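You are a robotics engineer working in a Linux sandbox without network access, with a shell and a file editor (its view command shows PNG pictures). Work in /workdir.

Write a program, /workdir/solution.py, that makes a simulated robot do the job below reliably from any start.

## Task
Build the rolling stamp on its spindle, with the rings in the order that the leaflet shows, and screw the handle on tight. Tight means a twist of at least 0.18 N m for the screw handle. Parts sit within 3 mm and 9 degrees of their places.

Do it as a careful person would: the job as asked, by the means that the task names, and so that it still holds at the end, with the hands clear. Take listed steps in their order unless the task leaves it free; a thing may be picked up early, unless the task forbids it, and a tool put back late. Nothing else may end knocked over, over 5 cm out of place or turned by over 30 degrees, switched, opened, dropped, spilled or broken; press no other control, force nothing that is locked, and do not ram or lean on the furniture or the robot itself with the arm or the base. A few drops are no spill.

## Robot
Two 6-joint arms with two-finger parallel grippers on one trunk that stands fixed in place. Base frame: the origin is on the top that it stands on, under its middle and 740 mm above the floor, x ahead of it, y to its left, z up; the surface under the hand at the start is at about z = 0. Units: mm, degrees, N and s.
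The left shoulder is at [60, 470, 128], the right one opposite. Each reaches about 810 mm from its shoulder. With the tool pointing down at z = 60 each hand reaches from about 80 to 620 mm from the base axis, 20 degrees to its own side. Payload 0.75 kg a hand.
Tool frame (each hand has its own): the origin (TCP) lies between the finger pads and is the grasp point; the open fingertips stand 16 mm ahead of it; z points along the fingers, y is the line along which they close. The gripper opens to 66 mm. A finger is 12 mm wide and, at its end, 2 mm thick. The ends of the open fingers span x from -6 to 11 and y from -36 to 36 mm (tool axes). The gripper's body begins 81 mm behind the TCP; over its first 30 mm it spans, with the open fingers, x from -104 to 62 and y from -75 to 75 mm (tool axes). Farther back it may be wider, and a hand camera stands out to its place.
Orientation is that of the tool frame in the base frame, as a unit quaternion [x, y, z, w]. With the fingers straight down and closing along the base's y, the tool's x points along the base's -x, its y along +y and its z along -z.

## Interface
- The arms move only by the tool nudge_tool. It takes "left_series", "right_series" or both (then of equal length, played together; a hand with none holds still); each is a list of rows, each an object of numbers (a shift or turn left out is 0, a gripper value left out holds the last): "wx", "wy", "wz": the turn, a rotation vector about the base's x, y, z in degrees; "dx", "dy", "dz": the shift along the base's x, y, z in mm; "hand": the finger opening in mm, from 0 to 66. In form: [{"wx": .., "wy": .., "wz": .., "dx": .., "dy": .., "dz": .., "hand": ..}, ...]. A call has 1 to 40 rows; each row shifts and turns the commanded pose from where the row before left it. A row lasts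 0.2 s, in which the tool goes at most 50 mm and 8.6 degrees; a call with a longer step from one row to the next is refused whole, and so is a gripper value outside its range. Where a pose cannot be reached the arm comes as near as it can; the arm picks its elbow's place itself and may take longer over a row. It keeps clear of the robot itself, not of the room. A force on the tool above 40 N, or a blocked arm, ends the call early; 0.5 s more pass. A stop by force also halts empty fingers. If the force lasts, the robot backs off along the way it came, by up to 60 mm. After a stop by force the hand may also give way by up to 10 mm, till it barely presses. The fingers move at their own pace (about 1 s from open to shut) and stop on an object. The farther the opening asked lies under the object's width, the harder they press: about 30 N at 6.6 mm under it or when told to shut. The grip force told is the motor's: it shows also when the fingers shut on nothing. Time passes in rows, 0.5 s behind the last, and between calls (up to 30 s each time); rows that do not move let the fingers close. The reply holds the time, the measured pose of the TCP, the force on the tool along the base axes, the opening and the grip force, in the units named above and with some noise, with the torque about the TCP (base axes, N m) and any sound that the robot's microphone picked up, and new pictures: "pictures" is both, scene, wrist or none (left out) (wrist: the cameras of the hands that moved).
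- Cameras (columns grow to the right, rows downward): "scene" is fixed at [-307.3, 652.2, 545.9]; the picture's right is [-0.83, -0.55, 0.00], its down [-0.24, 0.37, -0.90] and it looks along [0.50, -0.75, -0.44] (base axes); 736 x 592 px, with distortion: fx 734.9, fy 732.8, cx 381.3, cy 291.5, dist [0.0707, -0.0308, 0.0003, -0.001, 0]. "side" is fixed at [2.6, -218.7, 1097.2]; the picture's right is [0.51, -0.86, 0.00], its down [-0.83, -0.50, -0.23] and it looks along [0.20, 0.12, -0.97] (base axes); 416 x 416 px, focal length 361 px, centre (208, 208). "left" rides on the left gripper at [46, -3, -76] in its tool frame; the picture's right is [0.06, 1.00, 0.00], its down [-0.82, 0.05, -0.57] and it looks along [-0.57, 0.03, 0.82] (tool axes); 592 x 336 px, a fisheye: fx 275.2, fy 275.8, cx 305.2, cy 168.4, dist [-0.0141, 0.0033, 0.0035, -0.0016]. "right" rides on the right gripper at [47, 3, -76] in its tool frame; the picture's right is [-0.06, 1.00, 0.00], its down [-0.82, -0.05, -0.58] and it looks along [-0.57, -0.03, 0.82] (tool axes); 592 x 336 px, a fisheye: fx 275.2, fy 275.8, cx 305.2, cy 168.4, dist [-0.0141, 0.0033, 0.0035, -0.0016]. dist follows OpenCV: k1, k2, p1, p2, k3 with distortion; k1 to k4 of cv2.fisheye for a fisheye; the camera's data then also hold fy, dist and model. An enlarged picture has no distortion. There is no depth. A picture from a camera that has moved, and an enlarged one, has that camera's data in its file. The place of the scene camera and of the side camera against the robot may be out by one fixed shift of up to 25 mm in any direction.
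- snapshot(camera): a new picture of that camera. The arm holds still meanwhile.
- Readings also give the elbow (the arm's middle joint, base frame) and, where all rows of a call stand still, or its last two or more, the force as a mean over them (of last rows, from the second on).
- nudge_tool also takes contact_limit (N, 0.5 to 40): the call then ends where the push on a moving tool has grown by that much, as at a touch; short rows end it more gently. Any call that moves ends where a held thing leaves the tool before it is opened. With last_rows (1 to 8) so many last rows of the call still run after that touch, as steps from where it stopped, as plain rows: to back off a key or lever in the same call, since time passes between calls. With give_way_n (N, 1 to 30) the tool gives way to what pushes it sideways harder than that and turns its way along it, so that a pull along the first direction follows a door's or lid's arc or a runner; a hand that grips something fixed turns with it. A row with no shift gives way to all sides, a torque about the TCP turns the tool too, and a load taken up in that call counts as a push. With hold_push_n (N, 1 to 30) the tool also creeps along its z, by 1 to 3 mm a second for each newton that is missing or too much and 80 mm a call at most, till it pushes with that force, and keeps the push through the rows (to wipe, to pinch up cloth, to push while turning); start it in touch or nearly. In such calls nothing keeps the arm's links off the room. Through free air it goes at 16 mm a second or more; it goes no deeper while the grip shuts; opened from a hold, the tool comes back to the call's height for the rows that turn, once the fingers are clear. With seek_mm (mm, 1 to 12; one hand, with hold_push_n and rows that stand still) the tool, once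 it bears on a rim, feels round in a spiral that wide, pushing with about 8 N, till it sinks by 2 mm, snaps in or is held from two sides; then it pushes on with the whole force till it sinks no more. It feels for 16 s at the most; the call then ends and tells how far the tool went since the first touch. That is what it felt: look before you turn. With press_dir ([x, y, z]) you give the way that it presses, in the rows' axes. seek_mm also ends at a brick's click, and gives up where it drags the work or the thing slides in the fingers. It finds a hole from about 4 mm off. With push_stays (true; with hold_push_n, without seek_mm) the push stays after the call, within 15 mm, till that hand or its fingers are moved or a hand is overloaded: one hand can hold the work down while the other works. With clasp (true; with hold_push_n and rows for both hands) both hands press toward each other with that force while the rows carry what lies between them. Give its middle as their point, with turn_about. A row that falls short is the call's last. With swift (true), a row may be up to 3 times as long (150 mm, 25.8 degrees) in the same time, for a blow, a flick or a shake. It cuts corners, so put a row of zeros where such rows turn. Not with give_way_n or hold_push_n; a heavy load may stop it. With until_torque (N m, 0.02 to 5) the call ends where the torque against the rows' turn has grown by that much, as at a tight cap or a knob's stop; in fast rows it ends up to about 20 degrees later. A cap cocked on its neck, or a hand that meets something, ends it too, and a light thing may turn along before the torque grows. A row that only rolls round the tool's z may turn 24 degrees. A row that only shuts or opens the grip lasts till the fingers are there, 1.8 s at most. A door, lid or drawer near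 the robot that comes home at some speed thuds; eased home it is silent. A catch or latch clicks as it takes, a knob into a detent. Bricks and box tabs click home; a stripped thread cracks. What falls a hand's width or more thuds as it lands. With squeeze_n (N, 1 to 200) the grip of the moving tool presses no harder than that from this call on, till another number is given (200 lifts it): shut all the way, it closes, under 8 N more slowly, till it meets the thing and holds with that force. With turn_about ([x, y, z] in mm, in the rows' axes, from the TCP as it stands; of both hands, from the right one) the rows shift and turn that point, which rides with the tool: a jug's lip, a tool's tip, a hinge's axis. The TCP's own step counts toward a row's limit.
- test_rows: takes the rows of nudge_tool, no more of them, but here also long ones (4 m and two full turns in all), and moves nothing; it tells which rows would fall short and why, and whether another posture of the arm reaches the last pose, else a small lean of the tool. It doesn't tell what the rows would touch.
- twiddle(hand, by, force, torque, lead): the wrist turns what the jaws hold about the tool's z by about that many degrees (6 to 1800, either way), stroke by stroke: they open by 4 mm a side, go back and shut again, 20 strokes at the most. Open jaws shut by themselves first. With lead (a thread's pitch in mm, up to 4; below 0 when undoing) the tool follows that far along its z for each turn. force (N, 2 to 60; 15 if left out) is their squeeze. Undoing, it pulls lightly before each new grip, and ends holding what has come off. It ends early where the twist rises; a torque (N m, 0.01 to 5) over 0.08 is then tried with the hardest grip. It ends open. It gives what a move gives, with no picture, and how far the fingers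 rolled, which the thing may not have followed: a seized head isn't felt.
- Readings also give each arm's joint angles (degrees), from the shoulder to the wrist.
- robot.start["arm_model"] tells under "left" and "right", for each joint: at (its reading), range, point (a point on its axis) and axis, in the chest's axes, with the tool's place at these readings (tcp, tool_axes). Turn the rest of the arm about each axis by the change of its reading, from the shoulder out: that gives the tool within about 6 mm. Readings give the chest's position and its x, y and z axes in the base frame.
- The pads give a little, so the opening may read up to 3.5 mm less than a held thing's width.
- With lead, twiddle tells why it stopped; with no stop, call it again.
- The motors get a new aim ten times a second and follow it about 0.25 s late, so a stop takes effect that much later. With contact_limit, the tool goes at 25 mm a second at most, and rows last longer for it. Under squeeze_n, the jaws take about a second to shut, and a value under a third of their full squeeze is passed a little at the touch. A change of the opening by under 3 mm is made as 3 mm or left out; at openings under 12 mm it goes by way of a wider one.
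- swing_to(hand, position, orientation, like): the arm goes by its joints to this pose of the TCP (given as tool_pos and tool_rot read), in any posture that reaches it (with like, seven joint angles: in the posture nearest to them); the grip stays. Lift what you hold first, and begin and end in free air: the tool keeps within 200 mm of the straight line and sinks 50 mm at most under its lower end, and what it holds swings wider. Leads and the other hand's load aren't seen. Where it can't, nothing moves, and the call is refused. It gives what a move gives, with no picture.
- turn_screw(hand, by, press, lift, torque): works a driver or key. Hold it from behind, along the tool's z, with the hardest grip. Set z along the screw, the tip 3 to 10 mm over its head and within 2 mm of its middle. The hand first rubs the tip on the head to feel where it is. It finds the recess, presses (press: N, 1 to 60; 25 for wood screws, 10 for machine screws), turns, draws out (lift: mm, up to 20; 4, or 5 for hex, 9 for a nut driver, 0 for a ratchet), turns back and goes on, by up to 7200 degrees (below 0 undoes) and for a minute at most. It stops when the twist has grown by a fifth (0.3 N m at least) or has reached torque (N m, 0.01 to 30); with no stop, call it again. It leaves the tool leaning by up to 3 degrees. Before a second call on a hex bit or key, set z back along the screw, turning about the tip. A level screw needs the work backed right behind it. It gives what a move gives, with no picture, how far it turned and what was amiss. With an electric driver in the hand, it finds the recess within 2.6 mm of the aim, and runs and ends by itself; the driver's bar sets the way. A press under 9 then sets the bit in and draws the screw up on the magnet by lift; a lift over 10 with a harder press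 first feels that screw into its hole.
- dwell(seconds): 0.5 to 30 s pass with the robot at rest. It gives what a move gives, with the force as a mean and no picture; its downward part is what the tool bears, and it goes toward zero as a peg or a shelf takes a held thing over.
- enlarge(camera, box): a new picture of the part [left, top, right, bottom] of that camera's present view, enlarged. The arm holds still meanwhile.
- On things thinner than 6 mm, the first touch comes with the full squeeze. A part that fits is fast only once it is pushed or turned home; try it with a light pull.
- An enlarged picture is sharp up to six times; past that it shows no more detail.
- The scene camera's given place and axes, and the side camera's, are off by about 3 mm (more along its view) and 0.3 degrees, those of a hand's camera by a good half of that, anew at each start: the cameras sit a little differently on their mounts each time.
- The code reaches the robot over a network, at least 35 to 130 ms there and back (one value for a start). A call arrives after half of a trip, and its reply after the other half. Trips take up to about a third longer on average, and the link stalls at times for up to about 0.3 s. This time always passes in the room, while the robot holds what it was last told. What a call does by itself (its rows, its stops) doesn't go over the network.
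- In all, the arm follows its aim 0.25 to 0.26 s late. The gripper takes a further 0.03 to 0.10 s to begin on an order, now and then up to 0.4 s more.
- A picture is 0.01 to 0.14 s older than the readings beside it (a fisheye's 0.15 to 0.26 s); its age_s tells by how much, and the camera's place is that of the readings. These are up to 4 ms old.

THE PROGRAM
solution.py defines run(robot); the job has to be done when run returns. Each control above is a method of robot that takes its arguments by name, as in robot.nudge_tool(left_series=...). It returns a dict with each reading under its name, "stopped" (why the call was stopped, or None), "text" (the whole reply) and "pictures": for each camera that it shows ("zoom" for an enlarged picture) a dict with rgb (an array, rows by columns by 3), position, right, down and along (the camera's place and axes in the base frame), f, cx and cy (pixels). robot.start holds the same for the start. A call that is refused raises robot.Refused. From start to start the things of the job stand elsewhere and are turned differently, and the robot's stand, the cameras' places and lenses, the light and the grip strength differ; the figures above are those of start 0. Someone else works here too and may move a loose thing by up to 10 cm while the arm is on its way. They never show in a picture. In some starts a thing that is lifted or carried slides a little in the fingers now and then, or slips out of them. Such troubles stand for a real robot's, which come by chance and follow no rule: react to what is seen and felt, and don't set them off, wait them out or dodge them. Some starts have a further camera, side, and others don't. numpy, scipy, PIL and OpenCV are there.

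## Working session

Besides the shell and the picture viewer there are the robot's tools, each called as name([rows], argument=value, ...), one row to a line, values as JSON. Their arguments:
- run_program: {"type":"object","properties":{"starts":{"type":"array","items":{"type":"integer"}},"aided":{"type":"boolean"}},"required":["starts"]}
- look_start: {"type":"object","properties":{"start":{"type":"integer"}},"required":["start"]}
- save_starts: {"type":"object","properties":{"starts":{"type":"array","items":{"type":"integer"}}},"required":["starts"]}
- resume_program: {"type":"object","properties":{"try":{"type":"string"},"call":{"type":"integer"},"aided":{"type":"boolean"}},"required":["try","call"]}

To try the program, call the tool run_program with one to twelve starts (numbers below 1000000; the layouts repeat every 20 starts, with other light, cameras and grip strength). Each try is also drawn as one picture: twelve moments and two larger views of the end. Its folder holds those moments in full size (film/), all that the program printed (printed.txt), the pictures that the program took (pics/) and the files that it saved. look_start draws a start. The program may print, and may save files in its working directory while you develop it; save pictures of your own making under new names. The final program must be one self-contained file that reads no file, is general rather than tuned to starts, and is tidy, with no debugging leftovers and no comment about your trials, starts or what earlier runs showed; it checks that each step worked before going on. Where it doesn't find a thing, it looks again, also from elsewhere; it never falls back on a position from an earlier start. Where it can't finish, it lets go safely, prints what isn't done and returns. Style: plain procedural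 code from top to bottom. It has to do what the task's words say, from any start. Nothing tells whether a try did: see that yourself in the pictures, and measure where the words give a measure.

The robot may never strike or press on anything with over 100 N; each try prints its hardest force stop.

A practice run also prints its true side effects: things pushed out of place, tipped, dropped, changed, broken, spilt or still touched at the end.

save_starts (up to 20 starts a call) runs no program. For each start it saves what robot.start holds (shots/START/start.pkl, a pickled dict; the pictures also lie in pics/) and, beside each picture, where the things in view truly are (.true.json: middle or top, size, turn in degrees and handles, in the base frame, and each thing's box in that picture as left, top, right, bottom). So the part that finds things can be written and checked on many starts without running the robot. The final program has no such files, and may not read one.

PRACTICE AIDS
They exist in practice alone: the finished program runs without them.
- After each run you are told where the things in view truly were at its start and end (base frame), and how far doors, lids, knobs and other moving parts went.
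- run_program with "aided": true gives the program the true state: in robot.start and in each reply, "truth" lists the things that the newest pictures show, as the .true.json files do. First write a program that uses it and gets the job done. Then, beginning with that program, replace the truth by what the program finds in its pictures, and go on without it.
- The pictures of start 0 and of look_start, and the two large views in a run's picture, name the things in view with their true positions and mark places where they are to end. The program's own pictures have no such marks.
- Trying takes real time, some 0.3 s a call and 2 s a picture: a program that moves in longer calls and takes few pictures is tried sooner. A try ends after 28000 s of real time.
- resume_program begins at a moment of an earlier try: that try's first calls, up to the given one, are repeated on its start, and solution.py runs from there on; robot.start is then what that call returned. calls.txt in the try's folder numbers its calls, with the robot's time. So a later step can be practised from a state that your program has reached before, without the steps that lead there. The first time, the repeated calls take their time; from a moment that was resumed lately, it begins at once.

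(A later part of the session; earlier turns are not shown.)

```bash
cd /workdir && cat src/20_motion.py
```

```text
# ---------------------------------------------------------------- clearance

def hand_spheres(arm, opening, ignore):
    """Spheres (x, y, z, radius) in the tool frame round the fingers, the gripper and its load."""
    finger = [(2.5, 1.5, 9, 6), (2, 5, -4, 8), (0, 11, -20, 13), (0, 18, -42, 19), (0, 20, -65, 20)]
    spheres = [(x, side * (opening / 2 + y), z, r) for side in (-1, 1) for x, y, z, r in finger]
    spheres += [(0, y, -103, 26) for y in (-54, -27, 0, 27, 54)]
    spheres += [(48, 0, -82, 16), (-87, 0, -116, 31), (-45, 0, -130, 20), (0, 0, -150, 35), (0, 0, -200, 38)]
    if arm["held"] and "held" not in ignore:
        spheres += [(*place[:4],) for place in bulk(arm["held"])]
    return np.array(spheres, float)


def posts(world, ignore=()):
    """Everything that stands on the table, as upright cylinders (x, y, radius, top)."""
    found = [(0, 0, 52, 52), (0, 0, 40, 115)]
    found += [(60, y, r, top) for y in (-470, 470) for r, top in ((104, 22), (78, 85), (55, 150))]
    if "spindle" in world:
        x, y = world["spindle"]
        found += [(x, y, FOOT_RADIUS, 14), (x, y, STAND_RADIUS, STAND_TOP)]
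        found += [(x, y, 26, world["top"])] * ("stack" not in ignore) + [(x, y, 9, STUD_TOP)] * ("shaft" not in ignore)
    for part in world["loose"]:
        if not any(part is other for other in ignore):
            found += [(x, y, r, z + rise) for x, y, z, r, rise in bulk(part)]
    return np.array(found, float)


def bulk(part):
    """Upright cylinders (x, y, z, radius, half height) round a loose part."""
    T, shape = part["pose"], part["shape"]
    if shape is HANDLE:
        return [(*carry(T, [0, 0, z]), r, r) for z, r in ((-30, 22), (-8, 16), (8, 16), (22, 16))]
    lean = np.hypot(T[0, 2], T[1, 2])
    return [(*T[:3, 3], shape["radius"] + 1.5, shape["height"] / 2 + shape["radius"] * lean)]


def on_board(world, points):
    """How far inside the board's rim these points lie (below 0: outside)."""
    local = (np.asarray(points)[..., :2] - world["spindle"]) @ turn([0, 0, world["yaw"]])[:2, :2]
    return np.minimum(local - BOARD_FROM_SPINDLE[0], BOARD_FROM_SPINDLE[1] - local).min(-1)


def off_leaflet(world, points):
    """How far these points lie from the leaflet, which leans behind the board."""
    local = (points[..., :2] - world["spindle"]) @ turn([0, 0, world["yaw"]])[:2, :2]
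    before = (BOARD_FROM_SPINDLE[1, 0] + 14 + 0.5 * points[..., 2] - local[..., 0]) * 0.89
    beside = np.abs(local[..., 1] - world["leaflet"][0]) - world["leaflet"][1]
    return np.where((before > 0) & (beside > 0), np.hypot(before, beside), np.maximum(before, beside))


def clearance(world, arm, q, opening=66.0, ignore=()):
    """The smallest gap between the arm and the room, for each set of joint angles."""
    elbow, wrist, T = links(arm, np.atleast_2d(q))
    spheres = hand_spheres(arm, opening, ignore)
    P = np.einsum("nij,sj->nsi", T[:, :3, :3], spheres[:, :3]) + T[:, None, :3, 3]
    P = np.concatenate([P, elbow[:, None] + (wrist - elbow)[:, None] * np.linspace(0, 0.85, 7)[:, None]], 1)
    radius = np.r_[spheres[:, 3], [32] * 7]
    things = posts(world, ignore)
    out = norm(P[:, :, None, :2] - things[:, :2]) - things[:, 2]
    over = P[:, :, None, 2] - things[:, 3]
    gap = np.where((out > 0) & (over > 0), np.hypot(out, over), np.maximum(out, over)).min(-1)
    pole = unit([-210, 0, 650])
    from_foot = P - [0, 0, 110]
    gap = np.minimum(gap, norm(from_foot - np.maximum(from_foot @ pole, 0)[..., None] * pole) - 24)
    floor = P[..., 2].copy()
    if "spindle" in world:
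        floor -= BOARD_TOP * (on_board(world, P) > -radius)
        gap = np.minimum(gap, off_leaflet(world, P))
    else:
        floor -= STUD_TOP
    if "floor" in ignore:
        floor[:, np.flatnonzero(spheres[:, 2] > -30)] = 1e3
    return (np.minimum(gap, floor) - radius).min(-1)


# ---------------------------------------------------------------- moving

def call(bot, control, **arguments):
    bot["reply"] = getattr(bot["robot"], control)(**arguments)
    return bot["reply"]


def reading(bot, arm, name):
    return bot["reply"][f"{arm['hand']}_{name}"]


def joints_now(bot, arm):
    """The true joint angles, as far as the calibration knows them."""
    T = pose(Rotation.from_quat(reading(bot, arm, "tool_rot")).as_matrix(), reading(bot, arm, "tool_pos"))
    return joints_for(arm, arm["base"] @ T) + arm["offset"]


def tool_now(bot, arm):
    return forward(arm, joints_now(bot, arm))


def send(bot, arm, aims, rest=0, **options):
    """Shift the arm's aim along these joint angles, from the first ones. Returns why it stopped."""
    aims = inverse(arm["base"]) @ forward(arm, np.array(aims) - arm["offset"])
    rows, A = [], aims[0]
    for aim in aims[1:]:
        for B in straight(A, aim, 48, 8.3):
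            step = np.r_[B[:3, 3] - A[:3, 3], turn_of(B[:3, :3] @ A[:3, :3].T)]
            rows.append(dict(zip(("dx", "dy", "dz", "wx", "wy", "wz"), step.tolist())))
            A = B
    rows += [{"dx": 0.0}] * rest
    for first in range(0, len(rows), 40):
        stopped = call(bot, "nudge_tool", **{arm["hand"] + "_series": rows[first:first + 40]}, **options)["stopped"]
        if stopped:
            note("STOP", stopped)  #DBG
            arm["slack"] = np.zeros(6)
            return stopped
    return None


def follow(bot, arm, path, rest=1, **options):
    """Go through these joint angles, aiming ahead of each joint by its dead band."""
    q = joints_now(bot, arm)
    aims = [q + PLAY * arm["slack"]]
    for goal in path:
        arm["slack"] = np.clip(arm["slack"] + 2.5 * (goal - q) / PLAY, -1, 1)
        aims.append(goal + PLAY * arm["slack"])
        q = goal
    return send(bot, arm, aims, rest, **options)


def slide(bot, arm, T, step=20.0, **options):
    """Move the tool straight to T."""
    return follow(bot, arm, joints_for(arm, np.array(straight(tool_now(bot, arm), T, step, 5))), **options)


def settle(bot, arm, T, level=0.8, height=1.2, tries=10):
    """Work the tool onto T against the joints' friction. Returns whether it got there."""
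    goal = joints_for(arm, T)
    for attempt in range(tries + 1):
        q = joints_now(bot, arm)
        now = forward(arm, q)
        miss = now[:3, 3] - T[:3, 3]
        if norm(miss[:2]) < level and abs(miss[2]) < height and norm(turn_of(now[:3, :3] @ T[:3, :3].T)) < 1:
            note("   settled", attempt, miss)  #DBG
            return True
        if attempt == tries:
            note("   unsettled", miss)  #DBG
            return False
        error = goal - q
        take_up = np.minimum(np.abs(np.sign(error) - arm["slack"]), 0.7) * PLAY
        step = 0.6 * error + np.sign(error) * np.minimum(take_up, 4 * np.maximum(np.abs(error) - 0.05, 0))
        if send(bot, arm, [q, q + step]):
            return False
        moved = joints_now(bot, arm) - q
        arm["slack"] = np.where(np.abs(moved) > 0.12, np.sign(moved),
                                np.clip(arm["slack"] + (step - moved) / PLAY, -1, 1))


def fingers(bot, arm, opening, **options):
    """Open or shut the fingers. Returns the opening that they came to."""
    call(bot, "nudge_tool", **{arm["hand"] + "_series": [{"hand": float(opening)}]}, **options)
    return reading(bot, arm, "opening")


def swept(arm, corners, step, angle):
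    """Joint angles along straight lines through the corners, eased at both ends."""
    fine = np.concatenate([np.linspace(a, b, 30, endpoint=False) for a, b in zip(corners, corners[1:])] + [corners[-1:]])
    T = forward(arm, fine)
    turns = norm(turn_of(T[1:, :3, :3] @ np.swapaxes(T[:-1, :3, :3], 1, 2)))
    cost = np.r_[0, np.cumsum(np.max([norm(np.diff(T[:, :3, 3], axis=0)) / step, turns / angle,
                                      np.abs(np.diff(fine, axis=0)).max(1) / (2 * angle)], axis=0) + 1e-9)]
    count = int(np.ceil(cost[-1])) + 2
    pace = np.cumsum(np.minimum(np.minimum(np.arange(count) + 1, count - np.arange(count)), 2.5))
    return np.stack([np.interp(pace / pace[-1] * cost[-1], cost, joint) for joint in fine.T], -1)


def route(world, arm, start, goal, opening):
    """The shortest of a few ways from start to goal that keeps clear of the room."""
    def raised(q):
        """Postures above q, also drawn in toward the shoulder or pushed out from it."""
        T = forward(arm, q)
        moves = [UP * up + heading(q[0]) * out for up in (50, 110, 180, 250) for out in (0, -70, 60, -150, 130)]
        poses = np.array([shifted(T, move) for move in moves if T[2, 3] + move[2] < 380])
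        return [p for p in (joints_for(arm, poses) if len(poses) else []) if joint_room(arm, p) > 0]

    def is_clear(a, b):
        key = (a.tobytes(), b.tobytes())
        if key not in checked:
            path = np.linspace(a, b, int(np.abs(b - a).max() / 1.5) + 3)
            places = forward(arm, path)[:, :3, 3]
            needed = np.min([np.full(len(path), 28.0)] + [gap - 2 + 0.12 * norm(places - p) for p, gap in ends], axis=0)
            checked[key] = (np.all(clearance(world, arm, path, opening) > needed)
                            and joint_room(arm, path).min() > min(joint_room(arm, [start, goal]).min(), 0) - 3)
        return checked[key]

    checked = {}
    ends = [(forward(arm, q)[:3, 3], clearance(world, arm, q, opening)[0]) for q in (start, goal)]
    first, last = raised(start), raised(goal)
    ways = [[]] + [[q] for q in first + last] + [[a, b] for a in first for b in last]
    ways = [np.array([start, *way, goal]) for way in ways]
    for way in sorted(ways, key=lambda w: norm(np.diff(w, axis=0) * [1, 1, 1, 0.4, 0.4, 0.2]).sum() + 8 * len(w)):
        if all(is_clear(a, b) for a, b in zip(way, way[1:])):
            return way
    raise Failed("no clear way for the %s arm" % arm["hand"])


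def travel(bot, world, arm, T):
    """Take the tool to T through free air."""
    way = route(world, arm, joints_now(bot, arm), joints_for(arm, T), reading(bot, arm, "opening"))
    stopped = follow(bot, arm, swept(arm, way, 30 if arm["held"] else 40, 7.5), rest=2)
    if stopped:
        raise Failed(f"the {arm['hand']} arm was stopped on its way: {stopped}")


def over_table(arm, swing, reach, height, yaw, tilt):
    """A tool pose given from the shoulder; swing and yaw count toward the table's middle."""
    side = arm["signs"][0]
    place = arm["shoulder"] * [1, 1, 0] + heading(side * swing) * reach + UP * height
    return pose(tool_axes(side * (swing + yaw), tilt), place)


def park(bot, world, arm):
    T = over_table(arm, 12, 300, 300, 0, 0)
    if np.abs(joints_now(bot, arm) - joints_for(arm, T)).max() > 6:
        travel(bot, world, arm, T)


def make_way(bot, world, arm):
    """Park the other arm."""
    park(bot, world, bot["arms"][arm["hand"] == "left"])


def strain(world, arm, poses, opening=66.0, ignore=(), margin=4.0):
    """How awkward each of these tool poses is: 0 is at ease, inf is not possible."""
    q = joints_for(arm, poses.reshape(-1, 4, 4))
    room = joint_room(arm, q)
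    cost = np.full(room.shape, np.inf)
    if (room > 2).any():
        gap = clearance(world, arm, q[room > 2], opening, ignore)
        cost[room > 2] = np.where(gap > margin, np.maximum(margin + 14 - gap, 0) ** 2 / 6, np.inf)
    return (cost + np.maximum(25 - room, 0) ** 2 / 20 + np.abs(q[:, 3]) / 12).reshape(poses.shape[:-2])
```

```bash
cd /workdir && cat src/30_vision.py
```

```text
# ---------------------------------------------------------------- pictures

def photo(bot, arm, box=None):
    """A picture from the hand's camera, or an enlarged part of its view."""
    if box is None:
        picture = dict(bot["robot"].snapshot(camera=arm["hand"])["pictures"][arm["hand"]])
    else:
        picture = dict(bot["robot"].enlarge(camera=arm["hand"], box=box)["pictures"]["zoom"])
    u, _, vt = np.linalg.svd(np.c_[picture["right"], picture["down"], picture["along"]])
    joints = joints_now(bot, arm) - arm["offset"]
    picture.update(arm=arm, joints=joints, rgb=np.asarray(picture["rgb"], np.float32),
                   on_tool=inverse(forward(arm, joints)) @ arm["base"] @ pose(u @ vt, picture["position"]))
    picture["free"] = arm["free"] if box is None else None
    if box is None:
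        arm["lens"] = picture
    return picture


def close_up(bot, arm, point, radius):
    """An enlarged picture of what lies within radius of this point."""
    view = dict(arm["lens"], joints=joints_now(bot, arm) - arm["offset"])
    half = np.clip(view["f"] * radius / norm(point - camera(view)[:3, 3]), 50, 150)
    size = np.array(view["rgb"].shape[1::-1])
    corner = np.clip(pixels(view, point) - half, 0, size - 2 * half)
    return photo(bot, arm, [int(v) for v in (*corner, *(corner + 2 * half))])


def camera(picture):
    arm = picture["arm"]
    return forward(arm, picture["joints"] + arm["offset"]) @ arm["mount"] @ picture["on_tool"]


def pixels(picture, points, eye=None):
    """Where these points of the base frame lie in the picture."""
    X = carry(inverse(camera(picture) if eye is None else eye), points)
    if picture.get("model") == "fisheye":
        r = np.maximum(norm(X[..., :2]), 1e-9)
        angle = np.arctan2(r, X[..., 2])
        scale = angle * np.polyval([*picture["dist"][::-1], 1], angle ** 2) / r
    else:
        scale = 1 / np.maximum(X[..., 2], 1e-3)
    return X[..., :2] * scale[..., None] * [picture["f"], picture.get("fy", picture["f"])] + [picture["cx"], picture["cy"]]


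def sample(image, uv):
    """The image's values at these pixels."""
    flat = np.asarray(uv, np.float32).reshape(np.shape(uv)[0], -1, 2)
    values = cv2.remap(image, flat, None, cv2.INTER_LINEAR, borderMode=cv2.BORDER_REPLICATE)
    return values.reshape(np.shape(uv)[:-1] + image.shape[2:])


def in_view(picture, uv):
    """Which pixels lie in the picture and not on the open fingers."""
    height, width = picture["rgb"].shape[:2]
    inside = (uv[..., 0] > 1) & (uv[..., 0] < width - 2) & (uv[..., 1] > 1) & (uv[..., 1] < height - 2)
    return inside if picture["free"] is None else inside & (sample(picture["free"], uv) > 0.99)


def grid(centre, half, step):
    """Points of a level plane round centre; rows go along x and columns along y."""
    x, y = np.meshgrid(np.arange(-half[0], half[0], step), np.arange(-half[1], half[1], step), indexing="ij")
    return np.stack([x, y, 0 * x], -1) + centre


def peak(score, plane):
    return plane[np.unravel_index(score.argmax(), score.shape)]


def from_above(picture, points):
    """The colours that the picture shows at these points, and where it shows any."""
    uv = pixels(picture, points)
    steep = unit(camera(picture)[:3, 3] - points)[..., 2] > 0.3
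    return sample(picture["rgb"], uv), in_view(picture, uv) & steep


def hue_of(rgb):
    """Hue in degrees, saturation from 0 to 1 and value from 0 to 255."""
    rgb = np.asarray(rgb, np.float32)
    return np.moveaxis(cv2.cvtColor(rgb.reshape(1, -1, 3), cv2.COLOR_RGB2HSV).reshape(rgb.shape), -1, 0)


# ---------------------------------------------------------------- outlines

def girth(points, sides):
    """Distance from the z axis; for a hexagon with corners along x, counted across the flats."""
    if not sides:
        return norm(points[..., :2])
    return np.abs(points @ heading(np.array([30.0, 90.0, 150.0])).T).max(-1)


def rim(z, radius, sides, count=60):
    """Points on a level circle or hexagon, and its direction at each."""
    angle = (np.arange(count) + 0.5) * 360 / count
    if not sides:
        return heading(angle) * radius + UP * z, heading(angle + 90)
    angle = angle[np.abs(wrap(angle, 60)) > 5]
    return heading(angle) * (radius / girth(heading(angle), 6))[:, None] + UP * z, heading(angle // 60 * 60 + 120)


def outline(shape, eye):
    """Points on the edges of a shape that show from eye, and the edges' directions."""
    if "lines" in shape:
        steps = np.linspace(0.15, 0.85, 12)[:, None]
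        edges = [(a + (b - a) * steps, np.tile(unit(b - a), (12, 1))) for a, b in shape["lines"]]
        return [np.concatenate(column) for column in zip(*edges)]
    edges = [rim(*ring) for ring in shape["rims"]]
    for low, high, radius, sides in shape.get("walls", ()):
        heights = np.linspace(low, high, int((high - low) / 2.5) + 3)[1:-1, None] * UP
        spread = np.degrees(np.arccos(min(1, radius / norm(eye[:2]))))
        angles = np.arange(0, 360, 60) if sides else bearing(eye) + np.array([-spread, spread])
        reach = radius / np.cos(np.radians(30)) if sides else radius
        edges += [(heading(float(a)) * reach + heights, np.tile(UP, (len(heights), 1))) for a in angles]
    points, directions = [np.concatenate(column) for column in zip(*edges)]
    probes = points[:, None] + unit(eye - points)[:, None] * np.geomspace(0.6, 200, 36)[:, None]
    hidden = np.zeros(probes.shape[:2], bool)
    for low, high, radius, sides in shape["solid"]:
        hidden |= (probes[..., 2] > low + 0.05) & (probes[..., 2] < high - 0.05) & (girth(probes, sides) < radius - 0.1)
    if "bore" in shape:
        hidden &= girth(probes, shape["bore"][1]) > shape["bore"][0] + 0.1
    return points[~hidden.any(1)], directions[~hidden.any(1)]


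def edges_near(picture, shape, T, reach):
    """Looks for an edge within reach mm of each outline point of the shape at T.

    Gives each edge's offset in pixels, its strength, the pixels a mm there, and how the offset
    follows the six ways in which the shape can move.
    """
    eye = camera(picture)
    points, directions = outline(shape, carry(inverse(T), eye[:3, 3]))
    X = carry(T, points)
    uv = pixels(picture, X, eye)
    seen = in_view(picture, uv) if len(uv) else np.zeros(0, bool)
    if not seen.any():
        return np.zeros(0), np.zeros(0), np.zeros(0), np.zeros((0, 6))
    X, uv, directions = X[seen], uv[seen], directions[seen] @ T[:3, :3].T
    along = unit(pixels(picture, X + 0.1 * directions, eye) - uv)
    across = along[:, ::-1] * [1, -1]
    scale = picture["f"] / norm(X - eye[:3, 3])
    span = max(reach * np.median(scale), 1.5)
    offsets = np.arange(-np.ceil(2 * span) - 2, np.ceil(2 * span) + 2.1) / 2
    line = uv[:, None] + offsets[:, None] * across[:, None]
    colours = sum(sample(picture["rgb"], line + k * along[:, None]) for k in (-1, 0, 1)) / 3
    slope = norm(colours[:, 4:] - colours[:, :-4]) / 2
    offsets = offsets[2:-2]
    left, middle, right = slope[:, :-2], slope[:, 1:-1], slope[:, 2:]
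    merit = np.sqrt(middle) * ((middle >= left) & (middle > right)) * np.exp(-(offsets[1:-1] / span) ** 2)
    rows, best = np.arange(len(uv)), merit.argmax(1)
    left, middle, right = left[rows, best], middle[rows, best], right[rows, best]
    found = offsets[best + 1] + np.clip(0.25 * (right - left) / (2 * middle - left - right + 1e-6), -0.3, 0.3)
    strength = np.where(merit[rows, best] > 0, middle, 0) * in_view(picture, uv + found[:, None] * across)
    pull = np.stack([((pixels(picture, X + 0.1 * e, eye) - uv) * across).sum(1) / 0.1 for e in np.eye(3)], 1)
    return found, strength, scale, np.c_[pull, np.radians(np.cross(X - T[:3, 3], pull))]


def fit_outline(pictures, shape, T, leeway, reaches):
    """Fit the shape's edges to the pictures, from the pose T and with that leeway in moved().

    Returns the pose, and the share of the outline that lies on edges.
    """
    change = np.zeros(6)
    for reach in reaches:
        found = [edges_near(picture, shape, moved(T, change), reach) for picture in pictures]
        offset, strength, scale, pull = [np.concatenate(column) for column in zip(*found)]
        if len(offset) < 15:
            return T, 0.0
        step, width = np.zeros(6), np.maximum(0.35 * reach * scale, 0.6)
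        for _ in range(5):
            miss = offset - pull @ step
            weight = np.minimum(strength / 12, 1) / (1 + (miss / width) ** 2) ** 2 / (2 * width) ** 2
            stiffness = np.diag(1 / np.square(leeway))
            step = np.linalg.solve((pull.T * weight) @ pull + stiffness, (pull.T * weight) @ offset - stiffness @ change)
        change += step
    on_edge = (np.abs(offset - pull @ step) < np.maximum(0.3 * scale, 0.8)) & (strength > 4)
    return moved(T, change), on_edge.mean()


def best_spin(pictures, shape, T, spins):
    """T spun about its own axis to where its outline lies best on edges."""
    def merit(spin):
        found = [edges_near(picture, shape, T @ spun(spin), 0.8) for picture in pictures]
        return sum((np.minimum(strength, 20) * np.exp(-(offset / np.maximum(0.4 * scale, 0.7)) ** 2)).sum()
                   for offset, strength, scale, _ in found)
    return T @ spun(max(spins, key=merit))


# ---------------------------------------------------------------- rings and spacers

def band_mean(image, inner, outer, step):
    """The mean of the image over a round band, about each of its points."""
    r = norm(np.stack(np.meshgrid(*[np.arange(-int(outer / step) - 1, int(outer / step) + 2) * step] * 2), -1))
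    kernel = ((r >= inner) & (r <= outer)).astype(np.float32)
    return cv2.filter2D(image, -1, kernel / kernel.sum())


def discs_in(picture, centre, half, step=1.6):
    """The rings and spacers that the picture shows within half (x, y) of centre."""
    plane = grid(centre, np.add(half, 32), step)
    rgb, shown = from_above(picture, plane)
    eye, found = camera(picture)[:3, 3], []
    for shape in (RING, SPACER):
        bore, radius = shape["bore"][0], shape["radius"]
        band = (bore + 2.5, radius - 3, step)
        face = band_mean(rgb, *band)
        spread = np.sqrt(np.maximum(band_mean((rgb * rgb).sum(-1), *band) - (face * face).sum(-1), 0))
        contrast = np.minimum(norm(face - band_mean(rgb, 0, bore - 2.5, step)),
                              norm(face - band_mean(rgb, radius + 2, radius + 7, step)))
        hue, saturation, value = hue_of(face)
        likely = saturation > 0.3 if shape is RING else (saturation < 0.3) & (value > 90)
        score = contrast / (spread + 12) * likely * (band_mean(shown.astype(np.float32), *band) > 0.9)
        peaks = np.argwhere((score == cv2.dilate(score, np.ones((15, 15)))) & (score > 0.7))
        for i, j in sorted(peaks, key=lambda p: -score[tuple(p)])[:14]:
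            start = pose(p=plane[i, j] - UP * shape["height"] / 2)
            part = measure_disc([picture], shape, start, 0.06 * norm(eye - plane[i, j]))
            part.update(name=name_of(shape, face[i, j]), colour=face[i, j], score=score[i, j])
            if part["match"] > 0.55:
                found.append(part)
    return found


def measure_disc(pictures, shape, T, leeway, lean=12.0):
    """Fit a ring or spacer near the pose T, with the turn of a ring's hexagon."""
    loose = [leeway] * 3 + [lean, lean, 10.0]
    top = {**shape, "rims": shape["rims"][:2]}
    rounded = {**shape, "rims": [shape["rims"][0], (shape["height"] / 2, 1.03 * shape["bore"][0], 0)]}
    T, _ = fit_outline(pictures, rounded, T, loose, (5, 3.5, 2.5))
    if shape is RING:
        T = best_spin(pictures, shape, T, range(0, 60, 10))
    T, match = fit_outline(pictures, top, T, loose, (2, 1.3, 0.8, 0.8))
    return {"shape": shape, "pose": T, "match": match}


def name_of(shape, colour):
    if shape is SPACER:
        return "spacer"
    return min(HUES, key=lambda name: abs(wrap(hue_of(colour)[0] - HUES[name])))


# ---------------------------------------------------------------- the handle in pictures

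def reddened(picture):
    """The picture with its redness in the first channel, which sets the dark handle off from shadows."""
    light = np.log(cv2.GaussianBlur(picture["rgb"], (0, 0), 0.8) + 4)
    return {**picture, "rgb": np.stack([250 * (light[..., 0] - light[..., 1]), 25 * light.mean(-1)], -1)}


def lying_handle(yaw, place):
    return pose(turn([0, 0, yaw]) @ turn([0, 95, 0]), place)


def likeness(picture, T, plane, step):
    """How well the handle's silhouette fits a reddened picture, with the pose T moved to each point of a level plane."""
    eye, reach = camera(picture)[:3, 3], int(66 / step)
    inner = np.zeros((2 * reach + 1,) * 2, np.uint8)
    for low, high, radius, sides in HANDLE["solid"]:
        rays = carry(T, np.concatenate([rim(z, radius, sides)[0] for z in (low, high)])) - eye
        spots = (eye + rays * ((T[2, 3] - eye[2]) / rays[:, 2:]) - T[:3, 3])[:, 1::-1] / step + reach
        cv2.fillConvexPoly(inner, cv2.convexHull(np.round(spots * 8).astype(np.int32)), 1, shift=3)
    outer = cv2.dilate(inner, np.ones((2 * int(5 / step) + 1,) * 2)) - inner
    red, shown = from_above(picture, plane)
    red = red[..., 0]
    stats = []
    for mask in (inner, outer):
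        share, mean, square = [cv2.filter2D(np.float32(shown * red ** power), -1, np.float32(mask / mask.sum()),
                                            borderType=cv2.BORDER_CONSTANT) for power in (0, 1, 2)]
        mean, square = mean / np.maximum(share, 0.01), square / np.maximum(share, 0.01)
        stats.append((share, mean, np.maximum(square - mean ** 2, 0)))
    (share, mean, spread), (share_out, mean_out, spread_out) = stats
    return (mean - mean_out) / np.sqrt(spread + spread_out + 150) * (share > 0.8) * (share_out > 0.5)


def measure_handle(pictures, T, leeway):
    """Fit the handle near the pose T to reddened pictures."""
    T, _ = fit_outline(pictures, HANDLE, T, leeway, (4, 3, 2))
    T = best_spin(pictures, HANDLE, T, range(-30, 30, 10))
    return fit_outline(pictures, HANDLE, T, leeway, (2, 1.3, 0.8, 0.8))


def handle_in(picture, centre, half, step=1.6):
    """The handle, lying or standing within half (x, y) of centre, as the picture shows it best."""
    picture, best = reddened(picture), (0.0, pose(p=centre))
    for _ in range(2):
        found = []
        for T in [lying_handle(yaw, centre) for yaw in range(0, 360, 12)] + [pose(p=centre + UP * 15)]:
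            plane = grid(T[:3, 3], np.add(half, 50), step)
            score = likeness(picture, T, plane, step)
            found.append((score.max(), pose(T[:3, :3], peak(score, plane))))
        best = max(found, key=lambda find: find[0])
        centre, half = np.r_[best[1][:2, 3], centre[2]], (15, 15)
    T, match = measure_handle([picture], best[1], [5, 5, 5, 8, 8, 8])
    plane = grid(T[:3, 3], (70, 70), step)
    score = likeness(picture, T, plane, step)[norm(plane - T[:3, 3]) < 5].max()
    return {"name": "handle", "shape": HANDLE, "pose": T, "match": match, "score": score}
```

```bash
cd /workdir && cat src/40_survey.py
```

```text
# ---------------------------------------------------------------- survey and calibration

def find_fingers(arm, pictures):
    """Find the open fingers, the one thing that is dark in all pictures, and from them the camera's mount."""
    brightest = dict(pictures[0], rgb=np.sort([p["rgb"] for p in pictures], axis=0)[-3:].mean(0), free=None)
    tool = forward(arm, brightest["joints"] + arm["offset"])
    fits = [fit_outline([brightest], FINGERS, tool @ pose(p=(x, 0, z)), [3, 3, 3, 0.2, 0.2, 0.2], (3, 3, 2, 1.2, 0.6, 0.6))
            for x, z in ((0, 0), (-2.5, 4), (2.5, -4), (2.5, 3), (-2.5, -3))]
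    seen, match = max(fits, key=lambda fit: fit[1])
    note("fingers", match, (inverse(tool) @ seen)[:3, 3])  #DBG
    if match > 0.7:
        arm["mount"] = arm["by_fingers"] = inverse(seen) @ tool @ arm["mount"]
    light = brightest["rgb"].max(-1)
    arm["free"] = cv2.erode((light > 0.55 * np.median(light[:80, 150:450])).astype(np.float32), np.ones((5, 5)))
    for picture in pictures:
        picture["free"] = arm["free"]


def top_of(part):
    return carry(part["pose"], UP * part["shape"]["height"] / 2)


def sightings(picture, centre=TABLE_MIDDLE, half=TABLE_HALF):
    """The sure finds of discs_in(), each with its line of sight in the camera's frame."""
    found = [part for part in discs_in(picture, centre, half) if part["score"] > 1.5 and part["match"] > 0.7]
    for part in found:
        part.update(picture=picture, ray=unit(carry(inverse(camera(picture)), top_of(part))))
    return found


def alike(a, b):
    """Whether two finds can be the same part."""
    return a["shape"] is b["shape"] and (a["shape"] is SPACER
                                         or abs(wrap(hue_of(a["colour"])[0] - hue_of(b["colour"])[0])) < 14)


def gather(finds, gate):
    """Group the finds of the same part. Each group comes with the middle of the part's top."""
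    groups = []
    for find in sorted(finds, key=lambda f: -(camera(f["picture"])[:3, :3] @ f["ray"])[2], reverse=True):
        eye = camera(find["picture"])
        ray = eye[:3, :3] @ find["ray"]
        place = eye[:3, 3] + ray * (BOARD_TOP / 2 + 2 + find["shape"]["height"] - eye[2, 3]) / ray[2]
        near = [(norm(np.cross(np.mean(places, 0) - place, ray)), k) for k, (group, places) in enumerate(groups)
                if alike(group[0], find) and not any(f["picture"] is find["picture"] for f in group)]
        if near and min(near)[0] < gate[find["shape"] is SPACER]:
            for column, item in zip(groups[min(near)[1]], (find, place)):
                column.append(item)
        else:
            groups.append(([find], [place]))
    return [(group, np.mean(places, 0)) for group, places in groups]


def adjust(arms, groups, tolerance, flat):
    """Bundle adjustment: the arms' errors and the parts' places that explain the finds.

    With flat, a part that lies about as high as the board or the table is taken to lie on it.
    """
    finds = [(k, find) for k, (group, _) in enumerate(groups) for find in group]
    owner = np.array([k for k, _ in finds])
    side = np.array([HANDS.index(f["picture"]["arm"]["hand"]) for _, f in finds])
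    joints = np.array([f["picture"]["joints"] for _, f in finds])
    on_tool = np.array([f["picture"]["on_tool"] for _, f in finds])
    rays = np.array([f["ray"] for _, f in finds])
    places = np.array([place for _, place in groups])
    heights = np.array([group[0]["shape"]["height"] for group, _ in groups])
    level = heights + np.where(places[:, 2] - heights > BOARD_TOP / 2, BOARD_TOP, 0)
    if flat:
        firmness = np.where(np.abs(places[:, 2] - level) < 2.5, 3.0, 0.1)
    else:
        level, firmness = heights + BOARD_TOP - 2, 0.25
    usual = np.array([1, 0.4, 0.5, 2.5, 1.5, 2,  0.3, 0.4, 0.3, 0.2, 0.2, 0.2,  4, 2.5, 1.5, 0.3, 0.3, 0.05] * 2)

    def corrected(arm, errors):
        return {**arm, "errors": errors, "offset": errors[:6], "base": moved_about(arm["shoulder"], errors[12:]),
                "mount": moved_about(UP * 16, errors[6:12]) @ arm["by_fingers"]}

    def misses(x):
        eyes = np.zeros((len(finds), 4, 4))
        for k, errors in enumerate(x[:36].reshape(2, 18)):
            arm = corrected(arms[k], errors)
            eyes[side == k] = forward(arm, joints[side == k] + arm["offset"]) @ arm["mount"] @ on_tool[side == k]
        seen = np.einsum("nji,nj->ni", eyes[:, :3, :3], x[36:].reshape(-1, 3)[owner] - eyes[:, :3, 3])
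        return (unit(seen) - rays) * finds[0][1]["picture"]["f"]

    def residuals(x):
        miss = misses(x)
        squared = (miss ** 2).sum(1, keepdims=True) / tolerance ** 2 + 1e-9
        robust = miss * np.sqrt(np.log1p(squared) / squared)
        return np.r_[robust.ravel() / 0.3, x[:36] / usual, (x[38::3] - level) * firmness]

    x = least_squares(residuals, np.r_[arms[0]["errors"], arms[1]["errors"], places.ravel()], max_nfev=25, ftol=1e-4).x
    for arm, errors in zip(arms, x[:36].reshape(2, 18)):
        arm.update(corrected(arm, errors))
    miss = norm(misses(x))
    if flat: note("adjust", len(groups), len(finds), "median %.2f" % np.median(miss), "out", (miss > 2).sum(), x[:18], x[18:36])  #DBG
    return [([f for (j, f), m in zip(finds, miss) if j == k and m < 2.5 * tolerance], place)
            for k, place in enumerate(x[36:].reshape(-1, 3))]


def calibrate(arms, finds):
    """Calibrate the arms on the finds. Returns the finds by part, with the middle of each part's top."""
    for gate, tolerance in (((70, 30), 8.0), ((30, 25), 3.0), ((15, 15), 1.0)):
        groups = [(group, place) for group, place in gather(finds, gate) if len(group) > 1]
        if sum(len(group) for group, _ in groups) < 25:
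            raise Failed("too few parts in sight")
        groups = adjust(arms, groups, tolerance, flat=False)
    return adjust(arms, [(group, place) for group, place in groups if len(group) > 1], 1.0, flat=True)


def mosaic(pictures, plane):
    """The median colour that the pictures show at each point of a plane (0 where none shows it)."""
    views = [from_above(picture, plane) for picture in pictures]
    ordered = np.sort([np.where(shown[..., None], rgb, 999) for rgb, shown in views], axis=0)
    middle = np.sum([shown for _, shown in views], axis=0) // 2
    return np.take_along_axis(ordered, np.minimum(middle, len(views) - 1)[None, ..., None], 0)[0] % 999


def find_board(world, pictures):
    """Find the wooden stand that holds the spindle, and how the grey board round it is turned."""
    plane = grid(TABLE_MIDDLE * [1, 1, 0] + UP * BOARD_TOP, TABLE_HALF, 3.0)
    rgb = mosaic(pictures, plane)
    warmth = np.clip(rgb[..., 0] - rgb[..., 2], 0, 50)
    middle = peak(band_mean(warmth, 0, 46, 3.0) - band_mean(warmth, 55, 66, 3.0), plane)
    T, match = fit_outline(pictures, STAND, pose(p=middle * [1, 1, 0]), [8, 8, 0.3, 0.1, 0.1, 0.1], (6, 4, 2, 1, 1))
    note("stand", T[:3, 3], match)  #DBG
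    if match < 0.45:
        raise Failed("the spindle's stand was not found")
    world["spindle"], world["leaflet"] = T[:2, 3], (0.0, LEAFLET_HALF + 100)
    grey = np.median(rgb[np.abs(norm(plane[..., :2] - T[:2, 3]) - 80) < 20], axis=0)
    is_grey = (norm(unit(rgb) - unit(grey)) < 0.08) & (np.abs(np.log(norm(rgb) + 1) - np.log(norm(grey))) < 0.45)
    covered = lambda yaw: (on_board({**world, "yaw": yaw}, plane[is_grey]) > 0).sum()
    world["yaw"] = max(np.arange(-90, 90, 3.0), key=covered)
    world["yaw"] = max(world["yaw"] + np.arange(-3, 3, 0.25), key=covered)


def spot_handle(world, pictures):
    """Where a dark brown thing of the handle's size lies, or None."""
    plane = grid(TABLE_MIDDLE * [1, 1, 0] + UP * 24, TABLE_HALF, 3.0)
    rgb = mosaic(pictures, plane)
    light = np.median(rgb.max(-1)[on_board(world, plane) > 0])
    hue, saturation, value = hue_of(rgb)
    brown = (np.abs(wrap(hue - 15)) < 22) & (saturation > 0.25) & (value < 0.85 * light)
    for x, y, radius, _ in posts({**world, "loose": [p for p in world["loose"] if p["shape"] is not HANDLE]}):
        brown &= norm(plane[..., :2] - (x, y)) > radius + 8
    brown = brown.astype(np.float32)
    score = band_mean(brown, 0, 18, 3.0) - 3 * band_mean(brown, 55, 70, 3.0)
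    score[off_leaflet(world, plane) < 0] = 0
    note("handle spot", peak(score, plane), score.max())  #DBG
    return peak(score, plane) if score.max() > 0.3 else None


def survey(bot, world, arms):
    """Look over the whole table with both hands. Returns the pictures."""
    pictures = []
    for arm in arms:
        park(bot, world, arm)
    for arm in arms:
        taken = []
        for view in VIEWS:
            travel(bot, world, arm, over_table(arm, *view))
            taken.append(photo(bot, arm))
        park(bot, world, arm)
        find_fingers(arm, taken)
        pictures += taken
    return pictures


def lying_at(group, top):
    """The part that a group of finds shows, with its top's middle at top."""
    best = max(group, key=lambda find: find["match"] * unit(camera(find["picture"])[:3, 3] - top)[2])
    shape = best["shape"]
    start = pose(best["pose"][:3, :3], top - UP * shape["height"] / 2)
    part = measure_disc([find["picture"] for find in group], shape, start, 2.0)
    return {**part, "name": name_of(shape, np.median([find["colour"] for find in group], axis=0))}


def take_stock(bot, world, arms):
    """Survey the table, calibrate the arms, and note where the spindle and the loose parts are."""
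    pictures = survey(bot, world, arms)
    groups = calibrate(arms, [find for picture in pictures for find in sightings(picture)])
    find_board(world, pictures)
    world["loose"] = []
    for group, top in sorted(groups, key=lambda g: -len(g[0])):
        if len(group) > 1 and all(norm(top - top_of(part)) > 25 for part in world["loose"]):
            world["loose"].append(lying_at(group, top))
    return pictures


def look_at(bot, world, point, distance, tilts, arms, yaws=range(0, 360, 15)):
    """Bring a camera to where it sees the point just beyond the fingertips. Returns that arm."""
    R = np.array([tool_axes(yaw, tilt) for yaw in yaws for tilt in tilts])
    options = []
    for arm, extra in itertools.product(arms, (0, 40, 90, 150)):
        poses = pose(R, point - R @ (arm["lens"]["on_tool"][:3, 3] + (distance + extra) * unit([-0.3, 0, 1])))
        cost = strain(world, arm, poses, margin=16) + extra / 3
        options.append((cost.min(), arm, poses[cost.argmin()]))
    cost, arm, T = min(options, key=lambda option: option[0])
    if cost == np.inf:
        raise Failed("no camera can be brought to look there")
    make_way(bot, world, arm)
    travel(bot, world, arm, T)
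    return arm


# ---------------------------------------------------------------- the leaflet

def order_in(picture, world):
    """The rings' order, lowest first, in the leaflet's drawing of the finished stamp, or None.

    That is the one place where all six colours stand at full strength in a close, even column.
    It also tells where the leaflet stands along the board.
    """
    step = 0.6
    rise, aside = np.meshgrid(np.arange(-90, 150, step), np.arange(-300, 300, step), indexing="ij")
    page = leaflet_middle(world) + np.stack([0.5 * rise, aside, 0.87 * rise], -1) @ turn([0, 0, world["yaw"]]).T
    uv = pixels(picture, page)
    hue, saturation, value = hue_of(sample(cv2.GaussianBlur(picture["rgb"] / paper_in(picture) * 200, (0, 0), 0.8), uv))
    nearest = np.where(in_view(picture, uv), np.argmin([np.abs(wrap(hue - h)) for h, _, _ in INKS.values()], axis=0), -1)
    masks = [(nearest == k) & (np.abs(wrap(hue - h)) < 25) & (saturation > least) & (value > 35) & (value < most)
             for k, (h, least, most) in enumerate(INKS.values())]
    window = np.array([70, 18]) / step
    counts = [cv2.boxFilter(mask.astype(np.float32), -1, tuple(int(v) for v in window[::-1]), normalize=False) for mask in masks]
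    fewest = cv2.blur(np.min(counts, axis=0), (15, 15))
    if fewest.max() < 40:
        return None
    centre = np.array(np.unravel_index(fewest.argmax(), fewest.shape))
    spots = [np.argwhere(mask) for mask in masks]
    heights, across = step * np.array([np.median(s[(np.abs(s - centre) < window * 0.6).all(1)], axis=0) for s in spots]).T
    steps = np.diff(np.sort(heights))
    note("leaflet", fewest.max(), steps, across - across.mean())  #DBG
    if np.abs(steps / steps.mean() - 1).max() > 0.45 or np.ptp(across) > 1.2 * steps.mean():
        return None
    world["leaflet"] = (aside[0, 0] + across.mean() - DRAWING_ASIDE, LEAFLET_HALF + 8)
    note("leaflet aside", world["leaflet"])  #DBG
    return [list(INKS)[k] for k in np.argsort(heights)]


def paper_in(picture):
    """The colour of the brightest large part of the picture."""
    colours = picture["rgb"][::4, ::4].reshape(-1, 3)
    low, high = np.percentile(colours.min(1), [75, 95])
    return np.median(colours[(colours.min(1) >= low) & (colours.min(1) <= high)], axis=0)


def leaflet_middle(world, aside=0.0):
    """A point of the leaflet's lower row, which leans behind the board."""
    return np.r_[world["spindle"], 65] + turn([0, 0, world["yaw"]]) @ [260, aside, 0]


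def read_leaflet(bot, world):
    """The rings' order, once two pictures of the leaflet agree on it."""
    read = []
    for aside, distance in ((-100, 330), (-50, 290), (-150, 290), (0, 330), (-100, 250), (80, 330), (-200, 330)):
        point = leaflet_middle(world, aside)
        arm = look_at(bot, world, point, distance, (35, 45), bot["arms"], world["yaw"] + np.arange(-40, 41, 10))
        order = order_in(close_up(bot, arm, point, 130), world)
        if order and order in read:
            return order
        read.append(order)
    raise Failed("the leaflet could not be read")
```

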